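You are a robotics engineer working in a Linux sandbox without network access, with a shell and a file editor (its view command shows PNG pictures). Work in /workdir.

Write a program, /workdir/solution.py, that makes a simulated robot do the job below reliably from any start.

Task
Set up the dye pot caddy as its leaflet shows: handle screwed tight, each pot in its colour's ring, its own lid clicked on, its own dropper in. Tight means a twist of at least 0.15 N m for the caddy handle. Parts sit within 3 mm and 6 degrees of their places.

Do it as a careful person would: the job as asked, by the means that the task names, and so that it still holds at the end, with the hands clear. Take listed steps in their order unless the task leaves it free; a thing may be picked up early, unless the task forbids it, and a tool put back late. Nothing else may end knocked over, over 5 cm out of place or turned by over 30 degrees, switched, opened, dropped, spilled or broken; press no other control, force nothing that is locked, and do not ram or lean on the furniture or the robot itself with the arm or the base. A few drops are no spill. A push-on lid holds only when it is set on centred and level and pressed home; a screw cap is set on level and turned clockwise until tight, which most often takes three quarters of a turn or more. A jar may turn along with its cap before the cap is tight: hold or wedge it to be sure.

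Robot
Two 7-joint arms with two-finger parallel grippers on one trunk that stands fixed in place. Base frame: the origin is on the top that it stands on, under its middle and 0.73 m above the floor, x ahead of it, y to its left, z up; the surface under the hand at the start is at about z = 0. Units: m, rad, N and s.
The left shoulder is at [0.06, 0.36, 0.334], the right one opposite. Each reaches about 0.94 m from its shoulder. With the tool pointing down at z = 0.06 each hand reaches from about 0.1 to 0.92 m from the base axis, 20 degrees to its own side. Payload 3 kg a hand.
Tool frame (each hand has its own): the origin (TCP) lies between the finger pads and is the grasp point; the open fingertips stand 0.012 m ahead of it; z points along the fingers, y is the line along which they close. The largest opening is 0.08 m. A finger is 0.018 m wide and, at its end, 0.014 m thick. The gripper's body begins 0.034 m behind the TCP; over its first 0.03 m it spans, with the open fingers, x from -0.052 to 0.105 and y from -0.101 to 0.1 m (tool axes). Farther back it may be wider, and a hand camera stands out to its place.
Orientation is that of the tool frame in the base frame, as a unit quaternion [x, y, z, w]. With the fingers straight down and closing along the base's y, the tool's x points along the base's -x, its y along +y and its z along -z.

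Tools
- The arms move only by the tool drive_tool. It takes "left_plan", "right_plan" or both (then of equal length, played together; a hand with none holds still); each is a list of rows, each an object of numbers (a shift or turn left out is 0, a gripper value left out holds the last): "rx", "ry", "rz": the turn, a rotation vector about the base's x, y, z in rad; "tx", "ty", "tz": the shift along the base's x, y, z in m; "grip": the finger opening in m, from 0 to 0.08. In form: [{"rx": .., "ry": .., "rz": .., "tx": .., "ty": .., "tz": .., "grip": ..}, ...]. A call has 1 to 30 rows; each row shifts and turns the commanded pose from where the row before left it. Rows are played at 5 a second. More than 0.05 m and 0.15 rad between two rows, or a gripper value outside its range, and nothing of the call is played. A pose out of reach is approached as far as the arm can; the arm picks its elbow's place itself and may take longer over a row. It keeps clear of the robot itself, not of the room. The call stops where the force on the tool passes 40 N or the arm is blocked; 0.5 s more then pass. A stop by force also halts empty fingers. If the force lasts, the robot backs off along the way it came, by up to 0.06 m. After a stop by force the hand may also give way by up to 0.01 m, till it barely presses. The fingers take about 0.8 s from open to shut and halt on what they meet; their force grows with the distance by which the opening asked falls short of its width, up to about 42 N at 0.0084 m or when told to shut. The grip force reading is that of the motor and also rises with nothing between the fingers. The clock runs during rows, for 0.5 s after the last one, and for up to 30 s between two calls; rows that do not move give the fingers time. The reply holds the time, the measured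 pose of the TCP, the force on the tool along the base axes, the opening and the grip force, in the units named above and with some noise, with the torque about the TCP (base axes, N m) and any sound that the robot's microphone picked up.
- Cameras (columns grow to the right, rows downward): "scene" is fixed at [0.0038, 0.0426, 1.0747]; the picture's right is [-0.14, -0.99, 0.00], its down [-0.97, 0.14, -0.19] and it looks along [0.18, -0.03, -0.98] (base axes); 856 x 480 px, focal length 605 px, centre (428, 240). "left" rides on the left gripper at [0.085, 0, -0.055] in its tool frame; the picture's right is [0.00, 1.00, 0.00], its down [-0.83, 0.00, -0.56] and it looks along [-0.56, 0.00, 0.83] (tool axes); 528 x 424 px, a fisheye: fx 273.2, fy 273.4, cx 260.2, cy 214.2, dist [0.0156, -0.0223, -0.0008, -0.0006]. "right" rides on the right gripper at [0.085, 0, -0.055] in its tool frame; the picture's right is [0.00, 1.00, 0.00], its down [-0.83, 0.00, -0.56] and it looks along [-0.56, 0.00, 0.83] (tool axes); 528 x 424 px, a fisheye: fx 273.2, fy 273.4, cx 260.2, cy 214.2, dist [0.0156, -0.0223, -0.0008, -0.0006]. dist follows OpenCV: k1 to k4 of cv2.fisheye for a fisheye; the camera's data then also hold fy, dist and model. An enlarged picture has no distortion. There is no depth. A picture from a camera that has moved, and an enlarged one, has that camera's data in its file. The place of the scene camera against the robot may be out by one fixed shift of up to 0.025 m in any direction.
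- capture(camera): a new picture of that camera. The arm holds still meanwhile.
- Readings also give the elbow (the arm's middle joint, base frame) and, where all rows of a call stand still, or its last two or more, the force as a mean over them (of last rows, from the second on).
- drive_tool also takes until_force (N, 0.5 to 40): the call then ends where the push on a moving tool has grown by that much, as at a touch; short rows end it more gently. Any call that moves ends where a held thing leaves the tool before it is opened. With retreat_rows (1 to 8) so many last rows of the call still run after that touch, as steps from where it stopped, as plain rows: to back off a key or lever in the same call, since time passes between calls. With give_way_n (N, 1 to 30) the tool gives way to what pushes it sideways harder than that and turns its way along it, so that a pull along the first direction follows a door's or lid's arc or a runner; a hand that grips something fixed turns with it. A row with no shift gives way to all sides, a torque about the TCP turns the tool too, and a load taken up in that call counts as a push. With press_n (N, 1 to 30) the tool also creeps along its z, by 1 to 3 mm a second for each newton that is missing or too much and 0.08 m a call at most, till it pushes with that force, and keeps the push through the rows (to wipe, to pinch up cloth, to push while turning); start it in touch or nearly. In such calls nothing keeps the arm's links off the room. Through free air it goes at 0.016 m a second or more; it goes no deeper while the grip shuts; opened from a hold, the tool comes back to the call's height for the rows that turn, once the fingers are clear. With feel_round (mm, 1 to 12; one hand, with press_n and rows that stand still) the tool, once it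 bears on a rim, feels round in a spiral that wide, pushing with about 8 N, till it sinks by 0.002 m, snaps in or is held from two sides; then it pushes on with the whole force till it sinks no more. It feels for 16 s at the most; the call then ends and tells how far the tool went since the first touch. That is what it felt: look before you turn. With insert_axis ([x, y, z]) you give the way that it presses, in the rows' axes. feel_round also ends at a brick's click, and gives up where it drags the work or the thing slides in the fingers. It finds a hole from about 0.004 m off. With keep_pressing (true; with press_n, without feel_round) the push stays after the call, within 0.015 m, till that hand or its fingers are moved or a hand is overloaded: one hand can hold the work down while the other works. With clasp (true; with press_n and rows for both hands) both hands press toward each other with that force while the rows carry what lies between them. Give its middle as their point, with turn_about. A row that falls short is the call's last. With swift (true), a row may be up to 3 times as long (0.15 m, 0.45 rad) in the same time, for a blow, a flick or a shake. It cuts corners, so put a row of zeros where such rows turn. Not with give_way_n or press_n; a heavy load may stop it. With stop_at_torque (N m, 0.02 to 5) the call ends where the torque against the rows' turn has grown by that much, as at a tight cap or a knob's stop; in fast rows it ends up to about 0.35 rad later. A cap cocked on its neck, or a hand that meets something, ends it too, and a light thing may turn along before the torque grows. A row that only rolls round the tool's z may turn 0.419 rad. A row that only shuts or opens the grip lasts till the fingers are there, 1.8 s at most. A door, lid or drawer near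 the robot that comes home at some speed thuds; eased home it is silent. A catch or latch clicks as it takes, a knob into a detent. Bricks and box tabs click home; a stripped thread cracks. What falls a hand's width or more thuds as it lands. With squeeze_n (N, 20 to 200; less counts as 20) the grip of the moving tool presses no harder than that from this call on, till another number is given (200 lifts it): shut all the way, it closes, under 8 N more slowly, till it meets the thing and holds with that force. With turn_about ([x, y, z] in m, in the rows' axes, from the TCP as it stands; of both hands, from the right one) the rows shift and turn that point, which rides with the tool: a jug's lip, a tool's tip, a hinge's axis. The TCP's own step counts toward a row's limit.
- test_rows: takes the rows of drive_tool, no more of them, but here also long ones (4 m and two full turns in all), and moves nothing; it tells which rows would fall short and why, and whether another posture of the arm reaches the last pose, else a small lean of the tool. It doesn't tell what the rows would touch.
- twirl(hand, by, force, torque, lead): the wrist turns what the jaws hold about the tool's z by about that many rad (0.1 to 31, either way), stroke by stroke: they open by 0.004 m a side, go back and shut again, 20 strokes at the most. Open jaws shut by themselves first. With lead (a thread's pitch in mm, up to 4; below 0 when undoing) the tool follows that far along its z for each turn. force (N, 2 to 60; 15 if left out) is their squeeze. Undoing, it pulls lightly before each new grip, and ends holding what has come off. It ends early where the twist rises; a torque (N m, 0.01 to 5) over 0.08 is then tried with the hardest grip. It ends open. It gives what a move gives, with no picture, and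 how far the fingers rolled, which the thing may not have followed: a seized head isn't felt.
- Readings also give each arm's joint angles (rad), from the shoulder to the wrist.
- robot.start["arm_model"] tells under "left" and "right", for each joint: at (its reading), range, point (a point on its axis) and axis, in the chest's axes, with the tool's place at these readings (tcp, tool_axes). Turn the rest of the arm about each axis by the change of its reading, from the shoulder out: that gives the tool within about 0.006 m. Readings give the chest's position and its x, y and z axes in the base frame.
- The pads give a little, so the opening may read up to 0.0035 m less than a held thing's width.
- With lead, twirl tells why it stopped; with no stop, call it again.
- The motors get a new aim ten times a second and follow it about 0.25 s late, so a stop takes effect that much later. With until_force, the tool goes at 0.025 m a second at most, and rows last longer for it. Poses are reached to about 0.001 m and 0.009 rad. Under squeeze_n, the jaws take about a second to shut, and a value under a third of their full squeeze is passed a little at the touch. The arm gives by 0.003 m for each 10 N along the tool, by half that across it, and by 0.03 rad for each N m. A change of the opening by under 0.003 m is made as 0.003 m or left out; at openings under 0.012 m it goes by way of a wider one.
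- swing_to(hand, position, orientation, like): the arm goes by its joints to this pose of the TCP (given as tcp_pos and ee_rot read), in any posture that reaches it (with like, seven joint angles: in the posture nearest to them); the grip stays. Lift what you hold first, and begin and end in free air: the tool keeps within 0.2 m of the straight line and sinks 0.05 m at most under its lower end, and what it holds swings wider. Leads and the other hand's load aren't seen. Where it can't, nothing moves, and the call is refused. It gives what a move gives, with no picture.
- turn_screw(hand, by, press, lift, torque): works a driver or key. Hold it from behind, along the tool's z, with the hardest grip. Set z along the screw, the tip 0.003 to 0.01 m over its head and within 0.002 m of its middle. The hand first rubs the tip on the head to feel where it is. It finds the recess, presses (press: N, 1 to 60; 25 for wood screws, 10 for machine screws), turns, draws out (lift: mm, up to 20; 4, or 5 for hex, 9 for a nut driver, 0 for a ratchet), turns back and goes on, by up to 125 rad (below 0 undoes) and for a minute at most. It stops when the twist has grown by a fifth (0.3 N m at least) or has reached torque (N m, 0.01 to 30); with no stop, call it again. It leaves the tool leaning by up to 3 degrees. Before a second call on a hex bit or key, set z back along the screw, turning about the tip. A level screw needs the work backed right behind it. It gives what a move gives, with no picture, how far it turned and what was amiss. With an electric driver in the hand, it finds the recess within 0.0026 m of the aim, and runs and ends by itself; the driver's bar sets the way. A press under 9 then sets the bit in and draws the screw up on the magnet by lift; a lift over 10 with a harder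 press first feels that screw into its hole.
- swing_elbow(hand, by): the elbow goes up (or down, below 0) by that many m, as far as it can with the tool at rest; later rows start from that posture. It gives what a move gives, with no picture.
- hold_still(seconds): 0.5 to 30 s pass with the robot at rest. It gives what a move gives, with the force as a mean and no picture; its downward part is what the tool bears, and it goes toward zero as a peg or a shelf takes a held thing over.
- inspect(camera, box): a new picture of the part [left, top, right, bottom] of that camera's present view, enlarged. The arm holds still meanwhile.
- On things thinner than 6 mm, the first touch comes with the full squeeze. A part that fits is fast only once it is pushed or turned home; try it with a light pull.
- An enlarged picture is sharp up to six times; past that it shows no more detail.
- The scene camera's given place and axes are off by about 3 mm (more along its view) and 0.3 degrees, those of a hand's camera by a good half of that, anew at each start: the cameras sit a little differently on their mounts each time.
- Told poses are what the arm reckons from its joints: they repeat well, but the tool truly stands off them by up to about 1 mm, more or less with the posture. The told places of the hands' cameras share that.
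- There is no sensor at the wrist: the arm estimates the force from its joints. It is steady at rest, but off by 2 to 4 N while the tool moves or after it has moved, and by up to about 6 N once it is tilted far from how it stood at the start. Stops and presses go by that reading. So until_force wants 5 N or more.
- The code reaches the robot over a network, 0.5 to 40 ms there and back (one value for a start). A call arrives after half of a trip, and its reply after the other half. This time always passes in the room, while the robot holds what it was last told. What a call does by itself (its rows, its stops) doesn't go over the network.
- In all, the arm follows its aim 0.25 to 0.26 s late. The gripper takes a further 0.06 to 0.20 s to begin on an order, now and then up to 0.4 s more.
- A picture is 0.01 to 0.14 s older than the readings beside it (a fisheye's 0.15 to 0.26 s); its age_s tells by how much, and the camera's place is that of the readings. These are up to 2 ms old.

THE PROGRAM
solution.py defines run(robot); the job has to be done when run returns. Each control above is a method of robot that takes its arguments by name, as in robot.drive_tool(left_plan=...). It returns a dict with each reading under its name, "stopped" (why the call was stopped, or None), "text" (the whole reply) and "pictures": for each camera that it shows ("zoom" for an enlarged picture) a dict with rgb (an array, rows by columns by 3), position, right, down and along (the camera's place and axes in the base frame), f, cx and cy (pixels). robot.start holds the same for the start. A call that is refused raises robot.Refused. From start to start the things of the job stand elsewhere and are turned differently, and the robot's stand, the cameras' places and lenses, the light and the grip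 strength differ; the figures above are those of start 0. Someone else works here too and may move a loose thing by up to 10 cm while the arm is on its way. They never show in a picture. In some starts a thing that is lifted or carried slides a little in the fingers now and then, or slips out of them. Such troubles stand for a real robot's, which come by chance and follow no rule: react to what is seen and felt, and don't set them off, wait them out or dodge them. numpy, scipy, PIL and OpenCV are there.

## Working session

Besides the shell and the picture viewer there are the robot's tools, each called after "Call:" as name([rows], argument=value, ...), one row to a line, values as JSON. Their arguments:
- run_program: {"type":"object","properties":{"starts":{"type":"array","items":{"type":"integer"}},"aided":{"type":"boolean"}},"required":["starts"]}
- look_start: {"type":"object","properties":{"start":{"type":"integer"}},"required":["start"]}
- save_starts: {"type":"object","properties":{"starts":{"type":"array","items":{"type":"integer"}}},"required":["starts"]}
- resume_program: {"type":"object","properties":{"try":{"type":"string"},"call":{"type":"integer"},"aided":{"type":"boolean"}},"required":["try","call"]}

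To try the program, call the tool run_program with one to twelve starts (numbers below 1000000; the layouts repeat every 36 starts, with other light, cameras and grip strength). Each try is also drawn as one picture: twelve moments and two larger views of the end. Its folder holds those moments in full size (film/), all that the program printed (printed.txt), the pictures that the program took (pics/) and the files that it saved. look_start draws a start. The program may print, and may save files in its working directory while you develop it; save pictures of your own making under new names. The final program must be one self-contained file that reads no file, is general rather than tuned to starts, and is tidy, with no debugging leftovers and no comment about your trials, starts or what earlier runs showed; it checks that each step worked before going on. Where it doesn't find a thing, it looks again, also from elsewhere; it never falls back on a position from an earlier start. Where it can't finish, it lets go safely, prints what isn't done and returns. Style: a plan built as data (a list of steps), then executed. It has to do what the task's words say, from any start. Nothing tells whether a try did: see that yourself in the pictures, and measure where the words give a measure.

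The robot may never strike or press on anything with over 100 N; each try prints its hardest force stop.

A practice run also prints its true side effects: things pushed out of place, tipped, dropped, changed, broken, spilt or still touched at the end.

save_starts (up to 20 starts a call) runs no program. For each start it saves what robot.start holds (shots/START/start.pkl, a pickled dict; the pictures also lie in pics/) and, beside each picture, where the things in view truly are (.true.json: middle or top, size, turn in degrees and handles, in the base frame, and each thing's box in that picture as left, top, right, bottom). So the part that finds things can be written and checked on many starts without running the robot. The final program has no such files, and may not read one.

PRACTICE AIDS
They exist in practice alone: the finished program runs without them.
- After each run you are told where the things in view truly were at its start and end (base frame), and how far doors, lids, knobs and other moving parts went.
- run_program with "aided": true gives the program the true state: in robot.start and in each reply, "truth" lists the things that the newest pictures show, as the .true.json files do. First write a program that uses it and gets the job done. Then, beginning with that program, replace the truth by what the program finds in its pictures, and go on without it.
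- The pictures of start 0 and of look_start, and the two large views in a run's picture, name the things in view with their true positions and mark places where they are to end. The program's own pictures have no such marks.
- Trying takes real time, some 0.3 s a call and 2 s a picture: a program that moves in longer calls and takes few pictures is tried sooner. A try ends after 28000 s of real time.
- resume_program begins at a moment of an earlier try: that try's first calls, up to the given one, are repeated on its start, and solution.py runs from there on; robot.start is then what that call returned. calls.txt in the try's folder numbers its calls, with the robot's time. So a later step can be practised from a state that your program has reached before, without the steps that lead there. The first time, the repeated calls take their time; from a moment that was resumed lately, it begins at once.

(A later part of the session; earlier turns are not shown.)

View /workdir/view/t.png

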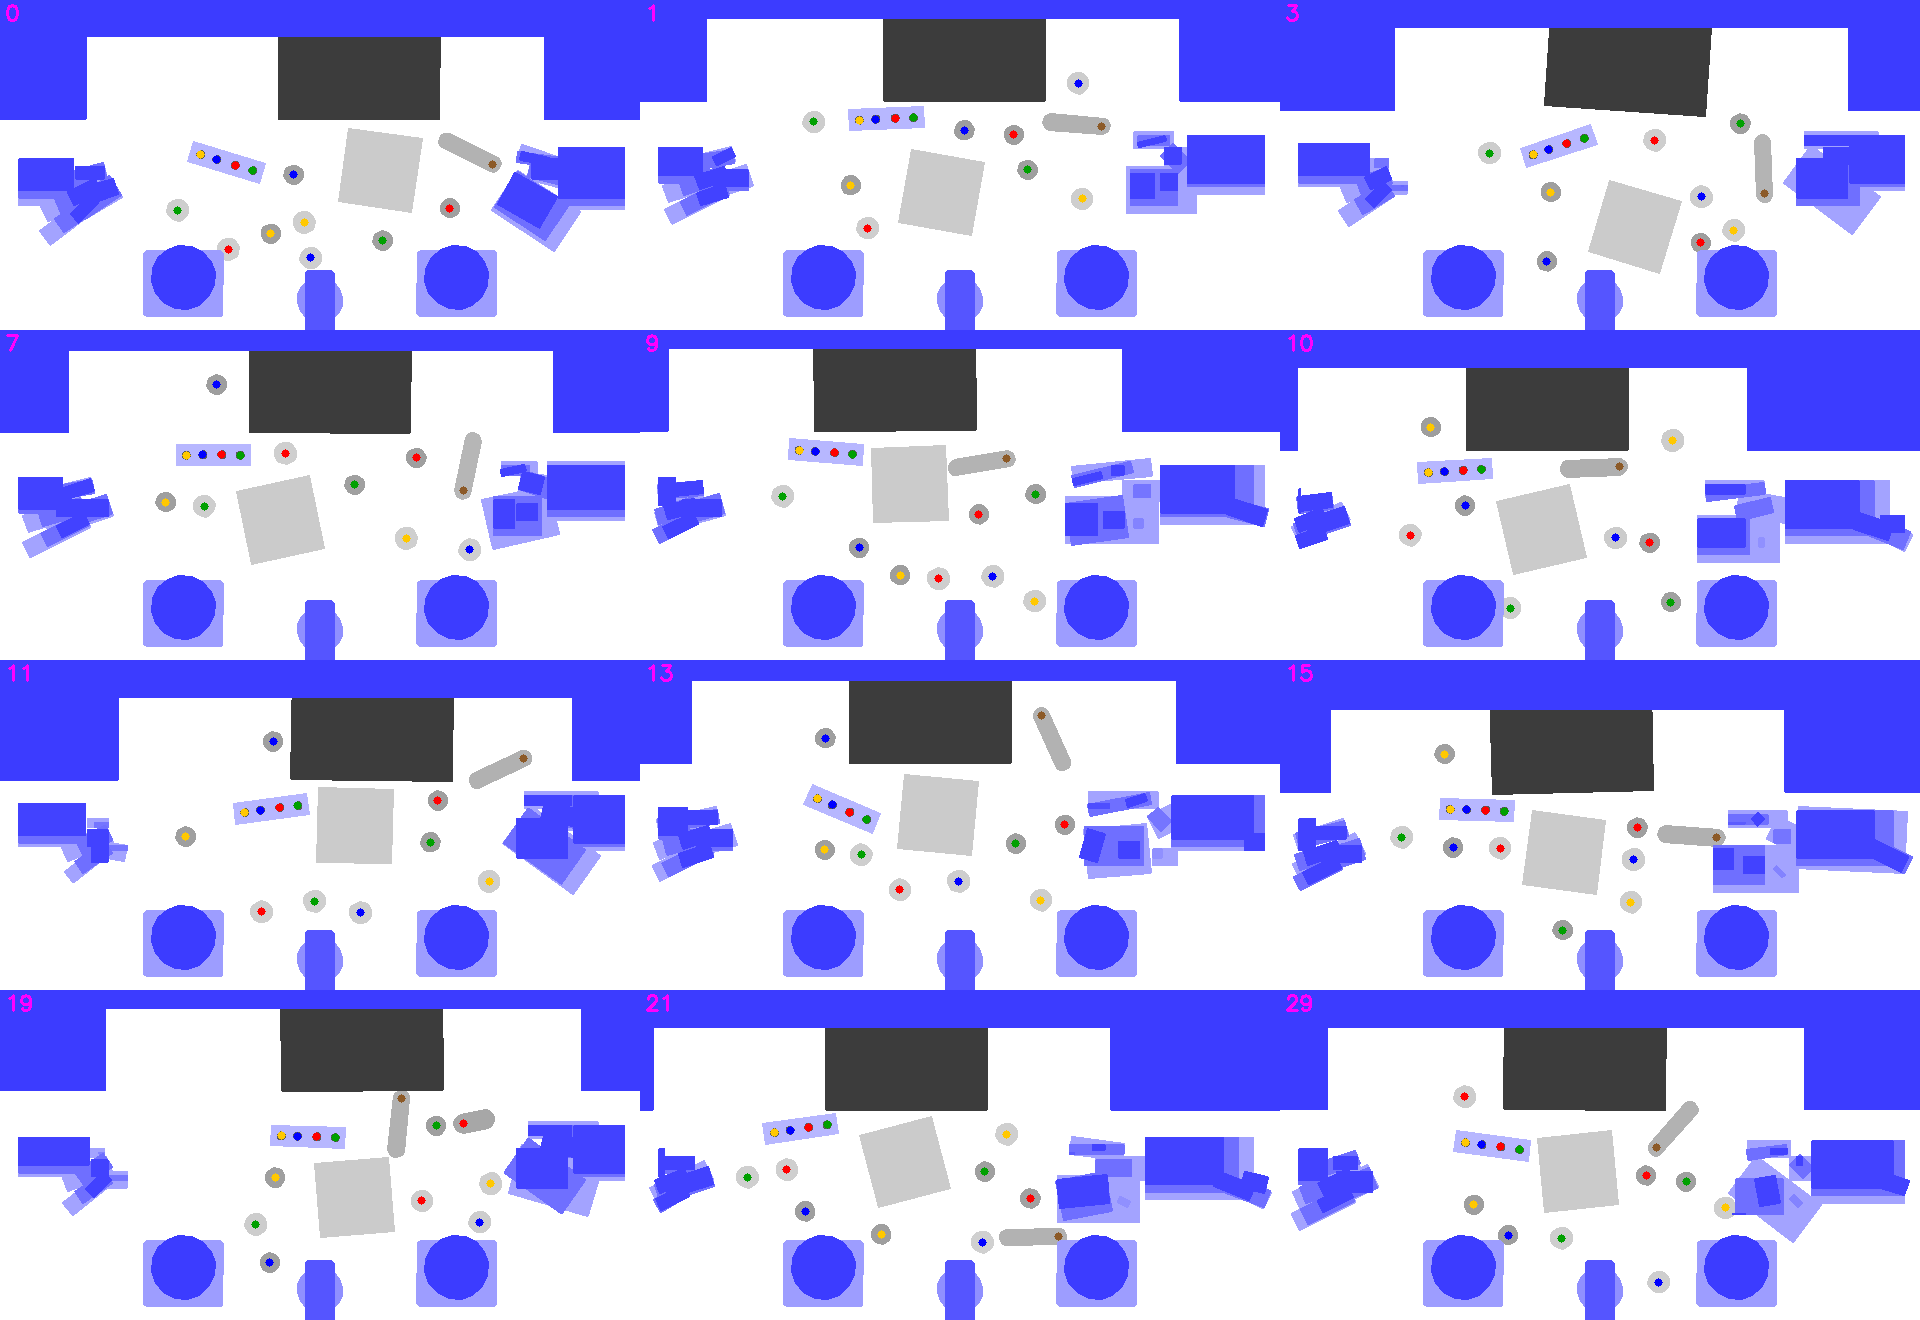

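```bash
cd /workdir && cat dev/build.sh && wc -l dev/parts/* && cat dev/parts/10_head.py dev/parts/20_things.py
```

```text
#!/bin/bash
# usage: dev/build.sh [tail files]
cd /workdir; cat dev/parts/*.py "$@" > solution.py; python -m py_compile solution.py && wc -l solution.py
   91 dev/parts/10_head.py
   98 dev/parts/20_things.py
  273 dev/parts/30_vision.py
  154 dev/parts/40_world.py
  145 dev/parts/50_body.py
  213 dev/parts/60_motion.py
  383 dev/parts/70_job.py
   48 dev/parts/80_plan.py
 1405 total
"""Set up the dye pot caddy: handle, pots, lids, droppers.

The hand cameras find every part by fitting its outline to the colours in the pictures. The moves
are planned against a model of the robot and of what stands on the table, and each step is checked
by touch, sound and sight before the next one begins. Units: m, rad, N; poses are 4 x 4 matrices.
"""
import heapq
import itertools
from dataclasses import dataclass
from functools import lru_cache

import cv2
import numpy as np
from scipy.optimize import minimize
from scipy.spatial.transform import Rotation

HANDS = ('left', 'right')
COLOURS = ('red', 'yellow', 'green', 'blue')
UP = np.array([0., 0., 1.])
DEG = np.pi / 180

ATTEMPTS = 5                                    # for each step
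TIGHT = .004                                    # least room between the hand and anything else
LOOK_OUT = .195                                 # height of the tool when it looks at a place
CLOSE_REACHES = (.012, .006, .003, .0015, .001)
YAWS = np.arange(0, 360, 15) * DEG
TILTS = (0, -10, 10, -20, 20, -30, 30, -40, 40)
LYING_TILTS = (45, 35, 55, 25)
# Poses of the right tool (point, yaw, tilt) from which the table is surveyed; the left one mirrors them.
VIEWS = (((.40, -.54, .32), 0, 25), ((.48, -.34, .33), 0, 28), ((.44, -.04, .35), 0, 8), ((.30, -.10, .33), 0, 35))


class Trouble(Exception):
    """Something did not go as planned; the step may be tried again."""


class Blocked(Trouble):
    """The arm cannot get there this way."""


# ---------------------------------------------------------------------------------------- geometry

def about_y(angle):
    c, s, o = np.cos(angle), np.sin(angle), np.zeros(np.shape(angle))
    return np.stack([c, o, s, o, o + 1, o, -s, o, c], -1).reshape(np.shape(angle) + (3, 3))


def about_z(angle):
    c, s, o = np.cos(angle), np.sin(angle), np.zeros(np.shape(angle))
    return np.stack([c, -s, o, s, c, o, o, o, o + 1], -1).reshape(np.shape(angle) + (3, 3))


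def turn_by(vector):
    return Rotation.from_rotvec(vector).as_matrix()


def turn_between(a, b):
    """The rotation vector that takes the orientation of pose a to that of pose b."""
    return Rotation.from_matrix(b[:3, :3] @ a[:3, :3].T).as_rotvec()


def pose_of(point, axes=np.eye(3)):
    pose = np.eye(4)
    pose[:3, :3], pose[:3, 3] = axes, point
    return pose


def shifted(pose, shift):
    return pose_of(pose[:3, 3] + shift, pose[:3, :3])


def placed(pose, points):
    return np.asarray(points, float) @ pose[:3, :3].T + pose[:3, 3]


def length(vectors):
    return np.linalg.norm(vectors, axis=-1)


def heading(vector):
    return np.arctan2(vector[1], vector[0])


def lean_of(pose):
    return np.arccos(np.clip(pose[2, 2], -1, 1))


def ramp(values, low, high):
    return np.clip((values - low) / (high - low), 0, 1)


# -------------------------------------------------------------------------------------- the things

@dataclass(frozen=True)
class Kind:
    """A kind of round part. Heights on a part count from its lower end."""
    profile: tuple      # (radius, height) along its coloured outline
    grip: float         # height at which it is taken
    ledge: float        # height under which the fingertips cannot go
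    width: float        # finger gap when it is held
    opening: float      # finger gap on the way to it
    squeeze: float
    stands: float       # height of its lower end above the table while it waits
    lies: tuple         # the same, and the rise of its axis, when it is on its side
    entry: float        # height of its lower end where it meets its place in the caddy
    seat: float         # the same when it is home

    @property
    def radius(self):
        return max(radius for radius, _ in self.profile)

    @property
    def height(self):
        return self.profile[-1][1]


KINDS = {
    'handle': Kind(profile=((.021, 0), (.022, .001), (.022, .008), (.0122, .016), (.0105, .030), (.0105, .097),
                            (.013, .104), (.0178, .110), (.0178, .126), (.015, .131), (.009, .134)),
                   grip=.119, ledge=0., width=.0345, opening=.060, squeeze=200,
                   stands=0., lies=(.022, -2 * DEG), entry=.038, seat=.028),
    'pot': Kind(profile=((.0205, 0), (.0223, .004), (.0229, .018), (.0255, .048), (.0258, .052), (.0256, .058)),
                grip=.046, ledge=0., width=.0496, opening=.074, squeeze=25,
                stands=0., lies=(.023, 4 * DEG), entry=.024, seat=.008),
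    'lid': Kind(profile=((.0288, 0), (.0289, .011), (.028, .012), (.009, .012), (.009, .022)),
                grip=.017, ledge=.011, width=.0168, opening=.040, squeeze=30,
                stands=0., lies=None, entry=.066, seat=.057),
    'dropper': Kind(profile=((.0102, .061), (.0104, .068), (.0094, .070), (.0104, .077), (.0106, .095),
                             (.0082, .102), (.003, .106)),
                    grip=.085, ledge=0., width=.0205, opening=.040, squeeze=20,
                    stands=.005, lies=(.006, 3 * DEG), entry=.079, seat=.018),
}
BOARD_HALF, BOARD_TOP, RING_RADIUS = .098, .024, .0357
BLOCK_TOP, BLOCK_RIM = .04, .027
RINGS = {'yellow': (.055, .055), 'blue': (.055, -.055), 'green': (-.055, -.055), 'red': (-.055, .055)}


def disc(radius, height=0.):
    return (radius, height - .0002), (radius, height)


def stack(kinds):
    """The profile of a ring with these parts on it."""
    profile = disc(RING_RADIUS, BOARD_TOP)
    for kind in map(KINDS.get, kinds):
        upper = tuple((r, z + kind.seat) for r, z in kind.profile if z + kind.seat > BOARD_TOP)
        profile = tuple(point for point in profile if point[1] <= upper[0][1] + 1e-6) + upper
    return profile


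# A model is a list of round pieces: (colour, profile, pose of the piece in the model). The leaflet, a
# tent of card, is known by the four lids in its view from above; its origin is the middle of its front edge.
LEAFLET_HALF, LEAFLET_TOP, LEAFLET_LEAN, LEAFLET_TO_WALL = .21, .265, 27 * DEG, .215
LEAFLET = [(colour, disc(.0177), pose_of([height * np.tan(LEAFLET_LEAN), across, height],
                                         about_y(LEAFLET_LEAN - np.pi / 2)))
           for colour, across, height in (('blue', -.1545, .036), ('green', -.096, .036),
                                          ('yellow', -.1545, .089), ('red', -.096, .089))]


@dataclass(eq=False)
class Part:
    kind: str
    colour: str
    pose: np.ndarray = None     # None while it is held or its place is not known
    home: bool = False          # it is in its place in the caddy

    def __str__(self):
        return self.kind if self.kind == 'handle' else f'{self.colour} {self.kind}'

    @property
    def spec(self):
        return KINDS[self.kind]

    @property
    def model(self):
        return [(self.colour, self.spec.profile, np.eye(4))]

    @property
    def lying(self):
        return lean_of(self.pose) > 45 * DEG

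    def rests(self):
        """The ways in which it can rest at the origin, each with a weight for how likely it is."""
        yield pose_of(UP * self.spec.stands), 1.
        if self.spec.lies:
            height, rise = self.spec.lies
            yield pose_of(UP * height, about_y(np.pi / 2 - rise)), 1. if self.kind == 'handle' else .6
```

```bash
cd /workdir && cat dev/parts/30_vision.py
```

```text
# ------------------------------------------------------------------------------------------ vision

ROUND = np.stack([np.cos(np.arange(49) * np.pi / 24), np.sin(np.arange(49) * np.pi / 24)], -1)
# A finger pad as its hand's camera sees it, in mm: outward from its face, and across the line of sight.
PAD_OUTLINE = ((12.8, .8), (8.6, 12.4), (-1.7, 12.3), (-2.8, 10.4), (-2.5, 8.8), (-4.4, 7.7), (-5.3, 4.9),
               (-5.3, 2.), (-4.6, -.3), (-2.9, -1.7), (-3.8, -3.8), (-2.6, -8.4), (5.1, -8.7), (12., -.3))


def white_of(rgb):
    """The colour cast of a camera, from a picture that shows mostly table and gripper."""
    pixels = rgb.reshape(-1, 3).astype(float)
    pixels = pixels[pixels.min(1) > 40]
    for _ in range(2):
        tints = pixels / pixels.mean(1, keepdims=True)
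        white = np.median(tints, 0)
        pixels = pixels[length(tints - white) < .1]
    return white


def colour_maps(rgb, white):
    """For each colour, how surely each pixel shows it, from 0 to 1."""
    smooth = cv2.GaussianBlur((rgb / white).astype(np.float32), (0, 0), .7)
    hue, sat, value = cv2.split(cv2.cvtColor(smooth, cv2.COLOR_RGB2HSV))
    sat = sat * value / (value + 3) * ramp(value, 12, 24)

    def near(middle, full, none):
        return ramp(np.abs((hue - middle + 180) % 360 - 180), none, full)

    golden = ramp((hue - 37.5) / 5 + (sat - .55) / .25, -.5, .5)
    return {'red': near(0, 9, 21) * ramp(sat, .22, .48),
            'yellow': near(44, 12, 26) * ramp(sat, .28, .55) * golden,
            'green': near(131, 30, 60) * ramp(sat, .14, .38),
            'blue': near(222, 14, 30) * ramp(sat, .22, .46),
            'other': near(290, 40, 50) * ramp(sat, .3, .45),
            'wood': near(32, 12, 20) * ramp(sat, .14, .30) * (1 - golden * ramp(sat, .28, .55))}


class Picture:
    """A picture of a hand camera, with the pose and the finger gap of that hand."""

    def __init__(self, data, white, tool, gap, eye_error=np.zeros(3)):
        self.eye = np.array(data['position']) + tool[:3, :3] @ eye_error
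        self.axes = np.array([data['right'], data['down'], data['along']])
        self.focal = np.array([data['f'], data.get('fy') or data['f']])
        self.centre = np.array([data['cx'], data['cy']]) - .5
        self.dist = data.get('dist')
        self.size = np.array(data['rgb'].shape[1::-1])
        self.maps = colour_maps(data['rgb'], white)
        self.light = cv2.GaussianBlur(data['rgb'].mean(-1).astype(np.float32), (0, 0), .7)
        self.tool, self.from_base, self.gap = tool, np.linalg.inv(tool), gap

    def _bent(self, angle):
        return np.polyval([*self.dist[::-1], 1], angle ** 2)

    def project(self, points):
        seen = (points - self.eye) @ self.axes.T
        if self.dist is None:
            return seen[..., :2] / np.maximum(seen[..., 2:], 1e-3) * self.focal + self.centre
        side = length(seen[..., :2])[..., None] + 1e-12
        angle = np.minimum(np.arctan2(side, seen[..., 2:]), 1.5)
        return seen[..., :2] / side * angle * self._bent(angle) * self.focal + self.centre

    def on_level(self, pixels, height):
        """Where the rays through these pixels meet a level plane."""
        flat = (pixels - self.centre) / self.focal
        if self.dist is not None:
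            angle = side = length(flat)[..., None] + 1e-12
            for _ in range(4):
                angle = side / self._bent(angle)
            flat = flat / side * np.tan(np.minimum(angle, 1.5))
        rays = flat @ self.axes[:2] + self.axes[2]
        return self.eye + rays * (height - self.eye[2]) / np.minimum(rays[..., 2:], -1e-3)

    def shows(self, points):
        """Which points lie in the picture and not behind the hand's own body or fingers."""
        pixels = self.project(points)
        inside = ((pixels > 3) & (pixels < self.size - 4)).all(-1)
        eye = placed(self.from_base, self.eye)
        rays = placed(self.from_base, points) - eye
        inside &= rays @ (self.from_base[:3, :3] @ self.axes[2]) > np.cos(1.03) * length(rays)
        inside &= rays[..., 2] > -.38 * rays[..., 0]
        for x in (.011, 0., -.011):
            share = (x - eye[0]) / np.minimum(rays[..., 0], -1e-6)
            _, y, z = np.moveaxis(eye + share[..., None] * rays, -1, 0)
            out = np.abs(y) - self.gap / 2
            inside &= ~((share < 1.03) & (z < .014) & (out > -.002) & (out < .018 - np.minimum(z, 0)))
        return inside

    def sample(self, image, pixels):
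        grid = np.clip(pixels, -9, 9999).astype(np.float32)
        return cv2.remap(image, grid[..., 0], grid[..., 1], cv2.INTER_LINEAR, borderMode=cv2.BORDER_REPLICATE)

    def paint(self, mask, points, value=1):
        """Fill the convex outline of these points."""
        pixels = np.clip(self.project(points.reshape(-1, 3)), -4000, 4000)
        cv2.fillConvexPoly(mask, cv2.convexHull(np.int32(pixels * 16)), value, shift=4)

    def silhouette(self, model, pose):
        mask = np.zeros(self.size[::-1], np.uint8)
        for _, profile, offset in model:
            circles = placed(pose @ offset, surface(profile)[2])
            for pair in zip(circles, circles[1:]):
                self.paint(mask, np.array(pair))
        return mask

    def blobs(self, colour):
        outlines, _ = cv2.findContours(np.uint8(self.maps[colour] > .5), cv2.RETR_EXTERNAL, cv2.CHAIN_APPROX_NONE)
        return [outline[:, 0].astype(float) for outline in outlines if len(outline) > 20]


def eye_error_of(pictures):
    """How far a camera sits off its told place (tool axes), by where it sees its open finger pads."""
    corners = np.array(PAD_OUTLINE) / 1000
    sides = np.roll(corners, -1, 0) - corners
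    flat = np.concatenate([corners + share * sides for share in (.2, .4, .6, .8)])
    out = np.tile(sides[:, ::-1] * [1, -1] / length(sides)[:, None], (4, 1))
    weights = np.tile(length(sides), 8)

    def misfit(error, step):
        total = 0.
        for picture in pictures:
            rims = np.array([flat - step * out, flat + step * out])
            points = [.003, picture.gap / 2, -.002] + rims @ [[0, 1, 0], [.55, 0, .835]]
            points = np.concatenate([points, points * [1, -1, 1]], 1) - error
            inside, outside = picture.sample(picture.light, picture.project(placed(picture.tool, points)))
            total += weights @ np.minimum((outside - inside) / (outside + inside + 20), .3)
        return -total

    error = np.zeros(3)
    for step in (.0015, .0005):
        simplex = error + np.r_[np.zeros((1, 3)), np.eye(3) * step]
        error = minimize(misfit, error, (step,), 'Nelder-Mead',
                         options={'initial_simplex': simplex, 'xatol': 2e-5, 'fatol': 1}).x
    return error if length(error) < .006 else np.zeros(3)


@lru_cache(maxsize=None)
def surface(profile):
    """Points and normals of a round piece, as grids along and around it, and its circles."""
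    def spun(rows):
        rows = np.array(rows)[:, None]
        return np.concatenate([rows[..., :1] * ROUND, rows[..., 1:] + 0 * ROUND[:, :1]], -1)

    points, normals = [profile[0]], [(0., -1.)]
    for a, b in zip(np.array(profile), np.array(profile[1:])):
        count = 2 + int(length(b - a) / .003)
        points += list(np.linspace(a, b, count))
        normals += [np.array([b[1] - a[1], a[0] - b[0]]) / length(b - a)] * count
    return spun(points + [profile[-1]]), spun(normals + [(0., 1.)]), spun(profile)


def outline(picture, model, pose):
    """For each piece: its colour, the points of its outline that the picture shows, their normals."""
    mask = None
    for colour, profile, offset in model:
        frame = pose @ offset
        grid = np.concatenate([placed(frame, surface(profile)[0]), surface(profile)[1] @ frame[:3, :3].T], -1)
        facing = ((picture.eye - grid[..., :3]) * grid[..., 3:]).sum(-1)
        found = []
        for one, other in ((np.s_[:-1], np.s_[1:]), (np.s_[:, :-1], np.s_[:, 1:])):
            turns = facing[one] * facing[other] < 0
            share = (facing[one][turns] / (facing[one][turns] - facing[other][turns]))[:, None]
            found.append(grid[one][turns] * (1 - share) + grid[other][turns] * share)
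        found = np.concatenate(found)
        found = found[picture.shows(found[:, :3])]
        if len(found):
            mask = picture.silhouette(model, pose) if mask is None else mask
            points, normals = found[:, :3], found[:, 3:] / length(found[:, 3:])[:, None]
            pixel = length(points - picture.eye)[:, None] / picture.focal[0]
            free = picture.sample(mask, picture.project(points + 2.5 * pixel * normals)[None])[0] == 0
            if free.any():
                yield colour, points[free], normals[free]


def edges(picture, model, pose, reach):
    """Look for the colour's edge across the outline. Gives points, normals, offsets, clearness."""
    found = [np.zeros((0, 8))]
    for colour, points, normals in outline(picture, model, pose):
        span = np.maximum(reach, 3 * length(points - picture.eye) / picture.focal[0])
        steps = span[:, None] * np.linspace(-1, 1, 40)
        values = picture.sample(picture.maps[colour],
                                picture.project(points[:, None] + steps[..., None] * normals[:, None]))
        sums = np.cumsum(values - .5, 1)
        last = np.clip(sums.argmax(1), 2, 36)
        peak = sums[np.arange(len(last)), last]
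        clear = peak / (last + 1) - (sums[:, -1] - peak) / (39 - last)
        found.append(np.c_[points, normals, span * (2 * last - 38) / 39, np.clip(clear, 0, 1)])
    found = np.concatenate(found)
    return found[:, :3], found[:, 3:6], found[:, 6], found[:, 7]


def agreement(picture, model, pose, slack):
    """How much of a model's outline the picture bears out, from 0 to 1."""
    points, _, offsets, clear = edges(picture, model, pose, 2.5 * slack)
    slack = np.maximum(slack, 1.2 * length(points - picture.eye) / picture.focal[0])
    return (clear / (1 + (offsets / slack / 1.5) ** 4)).sum() / max(len(clear), 10)


def share_in_view(picture, model, pose):
    return np.mean([picture.shows(placed(pose @ offset, surface(profile)[2])).mean() for _, profile, offset in model])


def fit(pictures, model, pose, spread, reaches, pivot=None):
    """Move a model till its outline lies on the edges in the pictures.

    spread: how far it may be off in shift and turn (six numbers, or a 6 x 6 matrix of such ways).
    reaches: how far from the outline the edges are looked for, round by round.
    """
    ways = np.diag(spread) if np.ndim(spread) == 1 else spread
    pivot = pose[:3, 3] if pivot is None else pivot
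    first, moved = pose, np.zeros(6)
    for reach in reaches:
        found = [edges(picture, model, pose, reach) for picture in pictures]
        points, normals, offsets, clear = (np.concatenate(column) for column in zip(*found))
        slopes = np.c_[normals, np.cross(points - pivot, normals)] @ ways
        wanted, weights = offsets + slopes @ moved, ramp(clear, .3, .8)
        for scale in (reach, reach / 2, reach / 4):
            weighted = slopes.T * weights / (1 + ((wanted - slopes @ moved) / scale) ** 2) ** 2 / (reach / 2) ** 2
            moved = np.linalg.solve(weighted @ slopes + np.eye(6), weighted @ wanted)
        shift, turn = (ways @ moved)[:3], turn_by((ways @ moved)[3:])
        pose = pose_of(pivot + shift + turn @ (first[:3, 3] - pivot), turn @ first[:3, :3])
    return pose


def patches(picture, piece, rest):
    """Patches of a piece's colour and size: where its middle would be, and their long direction."""
    colour, profile, offset = piece
    radius, low, high = max(r for r, _ in profile), profile[0][1], profile[-1][1]
    middle = placed(rest @ offset, UP * (low + high) / 2)
    for blob in picture.blobs(colour):
        points = picture.on_level(blob, middle[2])[:, :2]
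        centre, sides, angle = cv2.minAreaRect(np.float32(points))
        if 1.1 * radius < min(sides) and max(sides) < 4 * radius + 2 * (high - low):
            yield np.array(centre), angle * DEG + (np.pi / 2 if sides[1] > sides[0] else 0), middle[:2]


def guesses(picture, model, rest):
    """Poses in which a model could explain patches of the picture; rest is its pose at the origin."""
    def pose(centre, middle, yaw):
        return pose_of([*centre, 0], about_z(yaw)) @ shifted(rest, [*-middle, 0])

    found = [list(patches(picture, piece, rest)) for piece in model]
    if len(model) == 1:
        for centre, along, middle in found[0]:
            for yaw in (along, along + np.pi) if abs(rest[2, 2]) < .5 else (0.,):
                yield pose(centre, middle, yaw)
    for ones, others in itertools.combinations(found, 2):
        for (a, _, own_a), (b, _, own_b) in itertools.product(ones, others):
            if abs(length(b - a) / length(own_b - own_a) - 1) < .12:
                yield pose((a + b) / 2, (own_a + own_b) / 2, heading(b - a) - heading(own_b - own_a))


def search(pictures, model, rest, allowed):
    """All poses of a model that the pictures bear out, each with the weight of the evidence."""
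    spread = np.array([.01, .01, .001, 0, 0, .15 if len(model) > 1 or abs(rest[2, 2]) < .5 else 0])
    found = []
    for picture in pictures:
        for guess in filter(allowed, guesses(picture, model, rest)):
            if any(np.abs(guess - pose)[:3, 3].max() < .008 and np.abs(guess - pose).max() < .2 for _, pose in found):
                continue
            pose = fit([picture], model, guess, spread, (.012, .006))
            if agreement(picture, model, pose, .0015) < .4:
                continue
            pose, weight = fit(pictures, model, pose, spread, (.008, .005)), 0.
            for view in pictures:
                share = share_in_view(view, model, pose)
                if share > .3:
                    own = fit([view], model, pose, spread / 10, (.005,))
                    weight += max(agreement(view, model, own, .0015) - .45, -.12) * share ** 2
            found.append((weight, pose))
    return found
```

```bash
cd /workdir && cat dev/parts/40_world.py dev/parts/50_body.py
```

```text
# -------------------------------------------------------------------------- what stands on the table

def solid(centre, top, half=(0., 0.), radius=0., yaw=0., taper=0.):
    """A rounded box that stands on the table; with taper it narrows upward like a tent."""
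    return [centre[0], centre[1], np.cos(yaw), np.sin(yaw), *half, radius, top, taper]


def distance_to(solids, points):
    """The distance from each point to the nearest solid, below 0 inside one."""
    x, y, cos, sin, half_u, half_v, radius, top, taper = np.array(solids, np.float32).T
    points = np.asarray(points, np.float32)
    dx, dy, z = points[..., :1] - x, points[..., 1:2] - y, points[..., 2:]
    u = (np.abs(dx * cos + dy * sin) - half_u + taper * z) / np.hypot(1, taper)
    v = np.abs(dy * cos - dx * sin) - half_v
    side = np.hypot(np.maximum(u, 0), np.maximum(v, 0)) + np.minimum(np.maximum(u, v), 0) - radius
    over = z - top
    return (np.hypot(np.maximum(side, 0), np.maximum(over, 0)) + np.minimum(np.maximum(side, over), 0)).min(-1)


def corners_of(one, margin):
    x, y, cos, sin, half_u, half_v, radius, top, taper = one
    rim = ROUND[1::3]
    flats = [(np.sign(rim) * [half_u - taper * z, half_v] + rim * (radius + margin), z) for z in (0, top + margin)]
    return np.concatenate([np.c_[flat @ [[cos, sin], [-sin, cos]] + [x, y], np.full(len(rim), z)] for flat, z in flats])


def solid_of(part, pose):
    ends = placed(pose, [[0, 0, 0], [0, 0, part.spec.height]])
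    radius = part.spec.radius if part.kind != 'handle' or lean_of(pose) > 45 * DEG else .019
    top = ends[:, 2].max() + radius * np.sin(lean_of(pose))
    return solid(ends.mean(0), top, (length((ends[1] - ends[0])[:2]) / 2, 0), radius, heading(ends[1] - ends[0]))


def tent(front, half):
    depth = LEAFLET_TOP * np.tan(LEAFLET_LEAN)
    return solid(placed(front, [depth, 0, 0]), LEAFLET_TOP, (depth, half), .003, heading(front[:, 0]),
                 np.tan(LEAFLET_LEAN))


def strange_pixels(picture, known, colours):
    """The pixels of these colours that none of the known solids accounts for."""
    strange = np.uint8(np.max([picture.maps[colour] for colour in colours], 0) > .5)
    for one in known:
        corners = corners_of(one, .008)
        if picture.shows(np.r_[corners, [corners.mean(0)]]).any():
            picture.paint(strange, corners, 0)
    return cv2.morphologyEx(strange, cv2.MORPH_OPEN, np.ones((3, 3)))


def taken_up(pictures, known, palettes, points):
    """For each set of colours: which points lie on strange pixels in nearly all pictures that show them."""
    votes, views = np.zeros((len(palettes), *points.shape[:-1])), 0
    for picture in pictures:
        shown, pixels = picture.shows(points), picture.project(points).reshape(len(points), -1, 2)
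        views += shown
        for vote, colours in zip(votes, palettes):
            strange = cv2.dilate(strange_pixels(picture, known, colours), np.ones((7, 7)))
            vote += shown * picture.sample(strange, pixels).reshape(shown.shape)
    return (votes > .7 * views) & (votes > 0)


class World:
    """Where the parts, the caddy, the leaflet and all other things are."""

    def __init__(self):
        self.handle = Part('handle', 'wood')
        self.parts = [self.handle] + [Part(kind, colour) for kind in ('pot', 'lid', 'dropper') for colour in COLOURS]
        self.caddy = self.leaflet = self.block = None
        self.others = [solid((.4, 0), .15, (.4, 1.2)), solid((.65, 0), .28, (.22, 1.2))]    # till they are seen

    def part(self, kind, colour):
        return next(part for part in self.parts if (part.kind, part.colour) == (kind, colour))

    def caddy_model(self, colours=COLOURS):
        return [(colour, stack(part.kind for part in self.parts if part.home and part.colour == colour),
                 pose_of([*RINGS[colour], 0])) for colour in colours]

    def place_of(self, part):
        """The pose of a part when it is home."""
        return self.caddy @ pose_of([*RINGS.get(part.colour, (0, 0)), part.spec.seat])

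    def known(self, but=()):
        solids = [solid_of(part, self.place_of(part) if part.home else part.pose) for part in self.parts
                  if part not in but and (part.home or part.pose is not None)]
        if self.caddy is not None:
            solids.append(solid(self.caddy[:, 3], BOARD_TOP, (BOARD_HALF, BOARD_HALF), yaw=heading(self.caddy[:, 0])))
        if self.leaflet is not None:
            solids.append(tent(self.leaflet, LEAFLET_HALF))
        return solids

    def solids(self, but=()):
        wall = None if self.leaflet is None else solid((self.leaflet[0, 3] + LEAFLET_TO_WALL + .5, 0), 2., (.5, 2.))
        return self.known(but) + self.others + ROBOT_STAND + [one for one in (self.block, wall) if one]

    def read(self, pictures, held=None):
        """Find everything anew in pictures of the whole table."""
        def best(found, earlier):
            weight, pose = max(found, key=lambda one: one[0], default=(0, None))
            return pose if weight > .15 else earlier

        def open_to_parts(pose):
            point = pose[:3, 3] * [1, 1, 0]
            return -.1 < point[0] < .8 and abs(point[1]) < .7 and distance_to(closed, point) > 0

        self.leaflet = best(search(pictures, LEAFLET, np.eye(4), lambda pose: pose[0, 0] > .7), self.leaflet)
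        closed = ROBOT_STAND[:1] + ([] if self.leaflet is None else [tent(self.leaflet, LEAFLET_HALF)])
        self.caddy = best(search(pictures, self.caddy_model(), np.eye(4), open_to_parts), self.caddy)
        if self.caddy is None or self.leaflet is None:
            raise Trouble('the caddy or its leaflet is not in sight')
        loose = [part for part in self.parts if not part.home and part is not held]
        for part in loose:
            part.pose = None
        closed = self.known()
        found = [(weight * likely, pose, part) for part in loose for rest, likely in part.rests()
                 for weight, pose in search(pictures, part.model, rest, open_to_parts)]
        for weight, pose, part in sorted(found, key=lambda one: -one[0]):
            middle = placed(pose, UP * (part.spec.profile[0][1] + part.spec.height) / 2)
            if weight > .15 and part.pose is None and distance_to(self.known(), middle) > .004:
                part.pose = pose
        waiting = [part.pose[:2, 3] for part in loose if part.kind == 'dropper' and part.pose is not None and not part.lying]
        if len(waiting) == len(COLOURS):
            centre, sides, angle = cv2.minAreaRect(np.float32(waiting))
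            self.block = solid(centre, BLOCK_TOP, np.array(sides) / 2 + BLOCK_RIM, yaw=angle * DEG)
        self.others = self.leaflets_beside(pictures)
        self.others += self.clutter(pictures)

    def leaflets_beside(self, pictures):
        """Tents for the leaflets of other jobs, which stand in one row with ours."""
        tents = []
        for side in (1, -1):
            across, height = np.meshgrid(side * np.arange(LEAFLET_HALF + .06, .9, .01), np.arange(.03, .22, .01))
            points = self.leaflet[:3, 3] + np.stack([height * np.tan(LEAFLET_LEAN), across, height], -1)
            drawn = np.flatnonzero(taken_up(pictures, self.known(), [COLOURS], points)[0].sum(0) > 1)
            edge = across[0, drawn[0] if len(drawn) else -1]
            tents.append(tent(pose_of(self.leaflet[:3, 3] + [0, edge + side * .35, 0]), .4))
        return tents

    def clutter(self, pictures):
        """Boxes round all other coloured things."""
        step, known, boxes = .01, self.known() + self.others, []
        grid = np.stack(np.meshgrid(np.arange(0, .7, step), np.arange(-.8, .8, step), np.arange(.015, .13, step),
                                    indexing='ij'), -1)
        for taken in taken_up(pictures, known, [(colour,) for colour in COLOURS + ('other',)], grid):
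            tops = (taken * grid[..., 2]).max(-1)
            for level in (.01, .05, .09):
                count, labels = cv2.connectedComponents(np.uint8(tops > level))
                for cells in (labels == label for label in range(1, count)):
                    if taken[cells].sum() > 3:
                        centre, sides, angle = cv2.minAreaRect(np.float32(grid[..., 0, :2][cells]))
                        top = min(tops[cells].max(), level + .04) + step / 2
                        boxes.append(solid(centre, top, np.array(sides) / 2, step / 4, angle * DEG))
        return boxes


# -------------------------------------------------------------------------------- the robot's body

# The right arm; the left one is its mirror image at the same joint readings.
SHOULDER, UPPER_ARM, FOREARM, TO_TCP = np.array([[.06, -.36, .334], [.0825, 0, .316], [-.0825, 0, .384],
                                                 [-.088, 0, .207]])
CHAIN = ((SHOULDER, 2), (0, 1), (0, 2), (UPPER_ARM, 1), (FOREARM, 2), (0, 1), (TO_TCP, 2))    # offset, axis
LOWEST = np.array([-2.80, -1.66, -2.80, .75, -2.80, -.50, -3.58])
HIGHEST = np.array([2.80, 1.66, 2.80, 2.99, 2.80, 2.20, 2.01])
EASY = np.array([.3, .1, 0., 2.2, 0., .8, -.8])
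PARKED = np.array([-1.1, -.3, 0., 2., 0., 1.44, 0.])
FINGERS_DOWN = np.diag([-1., 1., -1.])
CAMERA = np.array([.085, 0, -.055])


def beads(a, b, count, radius):
    return np.c_[np.linspace(a, b, count), np.full(count, radius)]


# Balls (x, y, z, radius) that cover the links, each in the frame of its joint.
ARM_BALLS = {
    1: beads((0, -.07, 0), (0, .07, 0), 3, .07),
    2: beads((0, 0, .08), (.03, 0, .26), 4, .075),
    3: np.r_[beads((0, -.06, 0), (0, .06, 0), 2, .075), beads((-.0825, 0, .08), (-.0825, 0, .3), 4, .072)],
    4: beads((0, -.055, 0), (0, .055, 0), 3, .068),
    5: beads((-.088, 0, -.035), (-.088, 0, .085), 5, .053),
}
HAND_BALLS = np.r_[
    beads((0, -.082, -.054), (0, .082, -.054), 11, .021), beads((0, -.072, -.080), (0, .072, -.080), 7, .033),
    beads((.011, -.094, -.043), (.011, .094, -.043), 2, .01), beads((-.011, -.094, -.043), (-.011, .094, -.043), 2, .01),
    beads((0, -.07, -.125), (0, .07, -.125), 3, .035), beads((-.038, 0, -.066), (-.038, 0, -.078), 2, .018),
    beads((.05, 0, -.085), (.07, 0, -.08), 2, .012), [(.09, 0, -.074, .024)]]
FINGER_BALLS = np.array([(0, .007, .003, .0105), (0, .011, -.012, .012), (0, .018, -.026, .013)])
ROBOT_STAND = [solid((0, 0), .07, radius=.06), solid((-.031, 0), .115, (.099, .028), .01)] + [
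    one for y in (.36, -.36) for one in (solid((.043, y), .06, (.077, .095), .01), solid((.06, y), .16, radius=.085),
                                         solid((.06, y), .34, radius=.07))]
MAST_BALLS = beads((-.01, 0, .1), (-.17, 0, .85), 20, .045)


def mirrored(hand, poses):
    signs = np.array([1, 1 if hand == 'right' else -1, 1, 1])
    return poses * signs * signs[:, None]


def link_poses(hand, joints):
    """The frames of the seven joints, the last of them the tool's, for a batch of postures."""
    pose, poses = np.eye(4), []
    for angles, (offset, axis) in zip(np.atleast_2d(joints).T, CHAIN):
        step = np.tile(pose_of(offset), (len(angles), 1, 1))
        step[:, :3, :3] = (about_y if axis == 1 else about_z)(angles)
        pose = pose @ step
        poses.append(pose)
    return mirrored(hand, np.array(poses))


def within_limits(joints):
    return ((joints > LOWEST) & (joints < HIGHEST)).all(-1)


def strain(joints):
    """How awkward postures are: far from the easy one, or near the end of a joint's range."""
    room = np.minimum(joints - LOWEST, HIGHEST - joints)
    return ((joints - EASY) ** 2 @ [.1, .15, .2, .1, .2, .1, .02]) + (ramp(room, .3, 0) ** 2).sum(-1) * .6


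def postures(hand, tool):
    """All postures that put the tool at a pose, one for each step of the last joint."""
    tool = mirrored(hand, tool)
    q7 = np.arange(LOWEST[6], HIGHEST[6], .03)
    flange = tool[:3, :3] @ about_z(-q7)
    to_wrist = tool[:3, 3] - flange @ TO_TCP - SHOULDER
    upper, fore, found = length(UPPER_ARM), length(FOREARM), []
    with np.errstate(invalid='ignore'):
        q4 = (np.arctan2(UPPER_ARM[0], UPPER_ARM[2]) - np.arctan2(FOREARM[0], FOREARM[2])
              + np.arccos((length(to_wrist) ** 2 - upper ** 2 - fore ** 2) / (2 * upper * fore)))
        in_forearm, in_flange = about_y(-q4) @ UPPER_ARM + FOREARM, np.einsum('nji,nj->ni', flange, to_wrist)
        swing = np.arccos(in_forearm[:, 2] / np.hypot(in_flange[:, 0], in_flange[:, 2]))
        for wrist, side in itertools.product((1, -1), repeat=2):
            q6 = (np.arctan2(-in_flange[:, 0], in_flange[:, 2]) + wrist * swing + 2) % (2 * np.pi) - 2
            turned = np.einsum('nij,nj->ni', about_y(q6), in_flange)
            q5 = np.arctan2(turned[:, 1], -turned[:, 0])
            arm = flange @ about_y(-q6) @ about_z(-q5) @ about_y(-q4)
            found.append(np.c_[np.arctan2(side * arm[:, 1, 2], side * arm[:, 0, 2]), side * np.arccos(arm[:, 2, 2]),
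                               np.arctan2(side * arm[:, 2, 1], -side * arm[:, 2, 0]), q4, q5, q6, q7])
        found = np.concatenate(found)
        return found[within_limits(found)]


def follow(hand, joints, tools):
    """The postures reached by moving the tool to nearby poses with the least joint motion, and which are good."""
    tools = mirrored(hand, tools)
    for _ in range(5):
        frames = link_poses('right', joints)
        turn = Rotation.from_matrix(tools[..., :3, :3] @ frames[6, :, :3, :3].swapaxes(1, 2)).as_rotvec()
        miss = np.c_[tools[..., :3, 3] - frames[6, :, :3, 3], .3 * turn]
        axes = np.array([frame[:, :3, axis] for frame, (_, axis) in zip(frames, CHAIN)])
        slopes = np.concatenate([np.cross(axes, frames[6, :, :3, 3] - frames[..., :3, 3]), .3 * axes], -1).swapaxes(0, 1)
        joints = joints + (slopes @ np.linalg.solve(slopes.swapaxes(1, 2) @ slopes + 1e-4 * np.eye(6), miss[..., None]))[..., 0]
    return joints, (length(miss) < .001) & within_limits(joints)


def moved_balls(frames, balls):
    centres = balls[:, :3] @ frames[:, :3, :3].swapaxes(1, 2) + frames[:, None, :3, 3]
    return np.concatenate([centres, np.broadcast_to(balls[:, 3:], centres[..., :1].shape)], -1)


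def finger_balls(gap):
    one = FINGER_BALLS + [0, gap / 2, 0, 0]
    return np.r_[one, one * [1, -1, 1, 1]]


def load_balls(part, in_hand):
    balls = beads(UP * .01, UP * (part.spec.height - .01), 1 + int(part.spec.height / .025), part.spec.radius + .002)
    return moved_balls(in_hand[None], balls)[0]


def apart(ones, others):
    """The least distance between two sets of balls."""
    between = ones[..., :, None, :].astype(np.float32) - (others * [1, 1, 1, -1])[..., None, :, :].astype(np.float32)
    return (length(between[..., :3]) - between[..., 3]).min((-1, -2))


class Room:
    """The free room round one arm, while the other one stands still."""

    def __init__(self, hand, solids, other_joints, gap, load=np.zeros((0, 4))):
        self.hand, self.solids = hand, solids
        self.tips = np.r_[finger_balls(gap), load]
        other = link_poses(HANDS[1 - HANDS.index(hand)], other_joints)
        self.fixed = np.concatenate([MAST_BALLS] + [moved_balls(other[k], balls)[0] for k, balls in ARM_BALLS.items()]
                                    + [moved_balls(other[6], np.array([(0, 0, -.06, .13)]))[0]])

    def of_hand(self, tools):
        balls = moved_balls(tools, np.r_[HAND_BALLS, self.tips])
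        over_table = (balls[..., 2] - balls[..., 3])[:, :len(HAND_BALLS)].min(1)
        return np.minimum((distance_to(self.solids, balls[..., :3]) - balls[..., 3]).min(1), over_table)

    def of_arm(self, joints):
        frames = link_poses(self.hand, joints)
        links = [moved_balls(frames[k], balls) for k, balls in ARM_BALLS.items()]
        near, far = np.concatenate(links[:2], 1), np.concatenate(links[2:], 1)
        end = np.concatenate(links[3:] + [moved_balls(frames[6], np.r_[HAND_BALLS[::2], HAND_BALLS[-1:], self.tips])], 1)
        return np.min([self.of_hand(frames[6]), apart(end, near), apart(np.concatenate([near, far, end], 1), self.fixed),
                       (np.minimum(distance_to(self.solids, far[..., :3]), far[..., 2]) - far[..., 3]).min(1)], 0)
```

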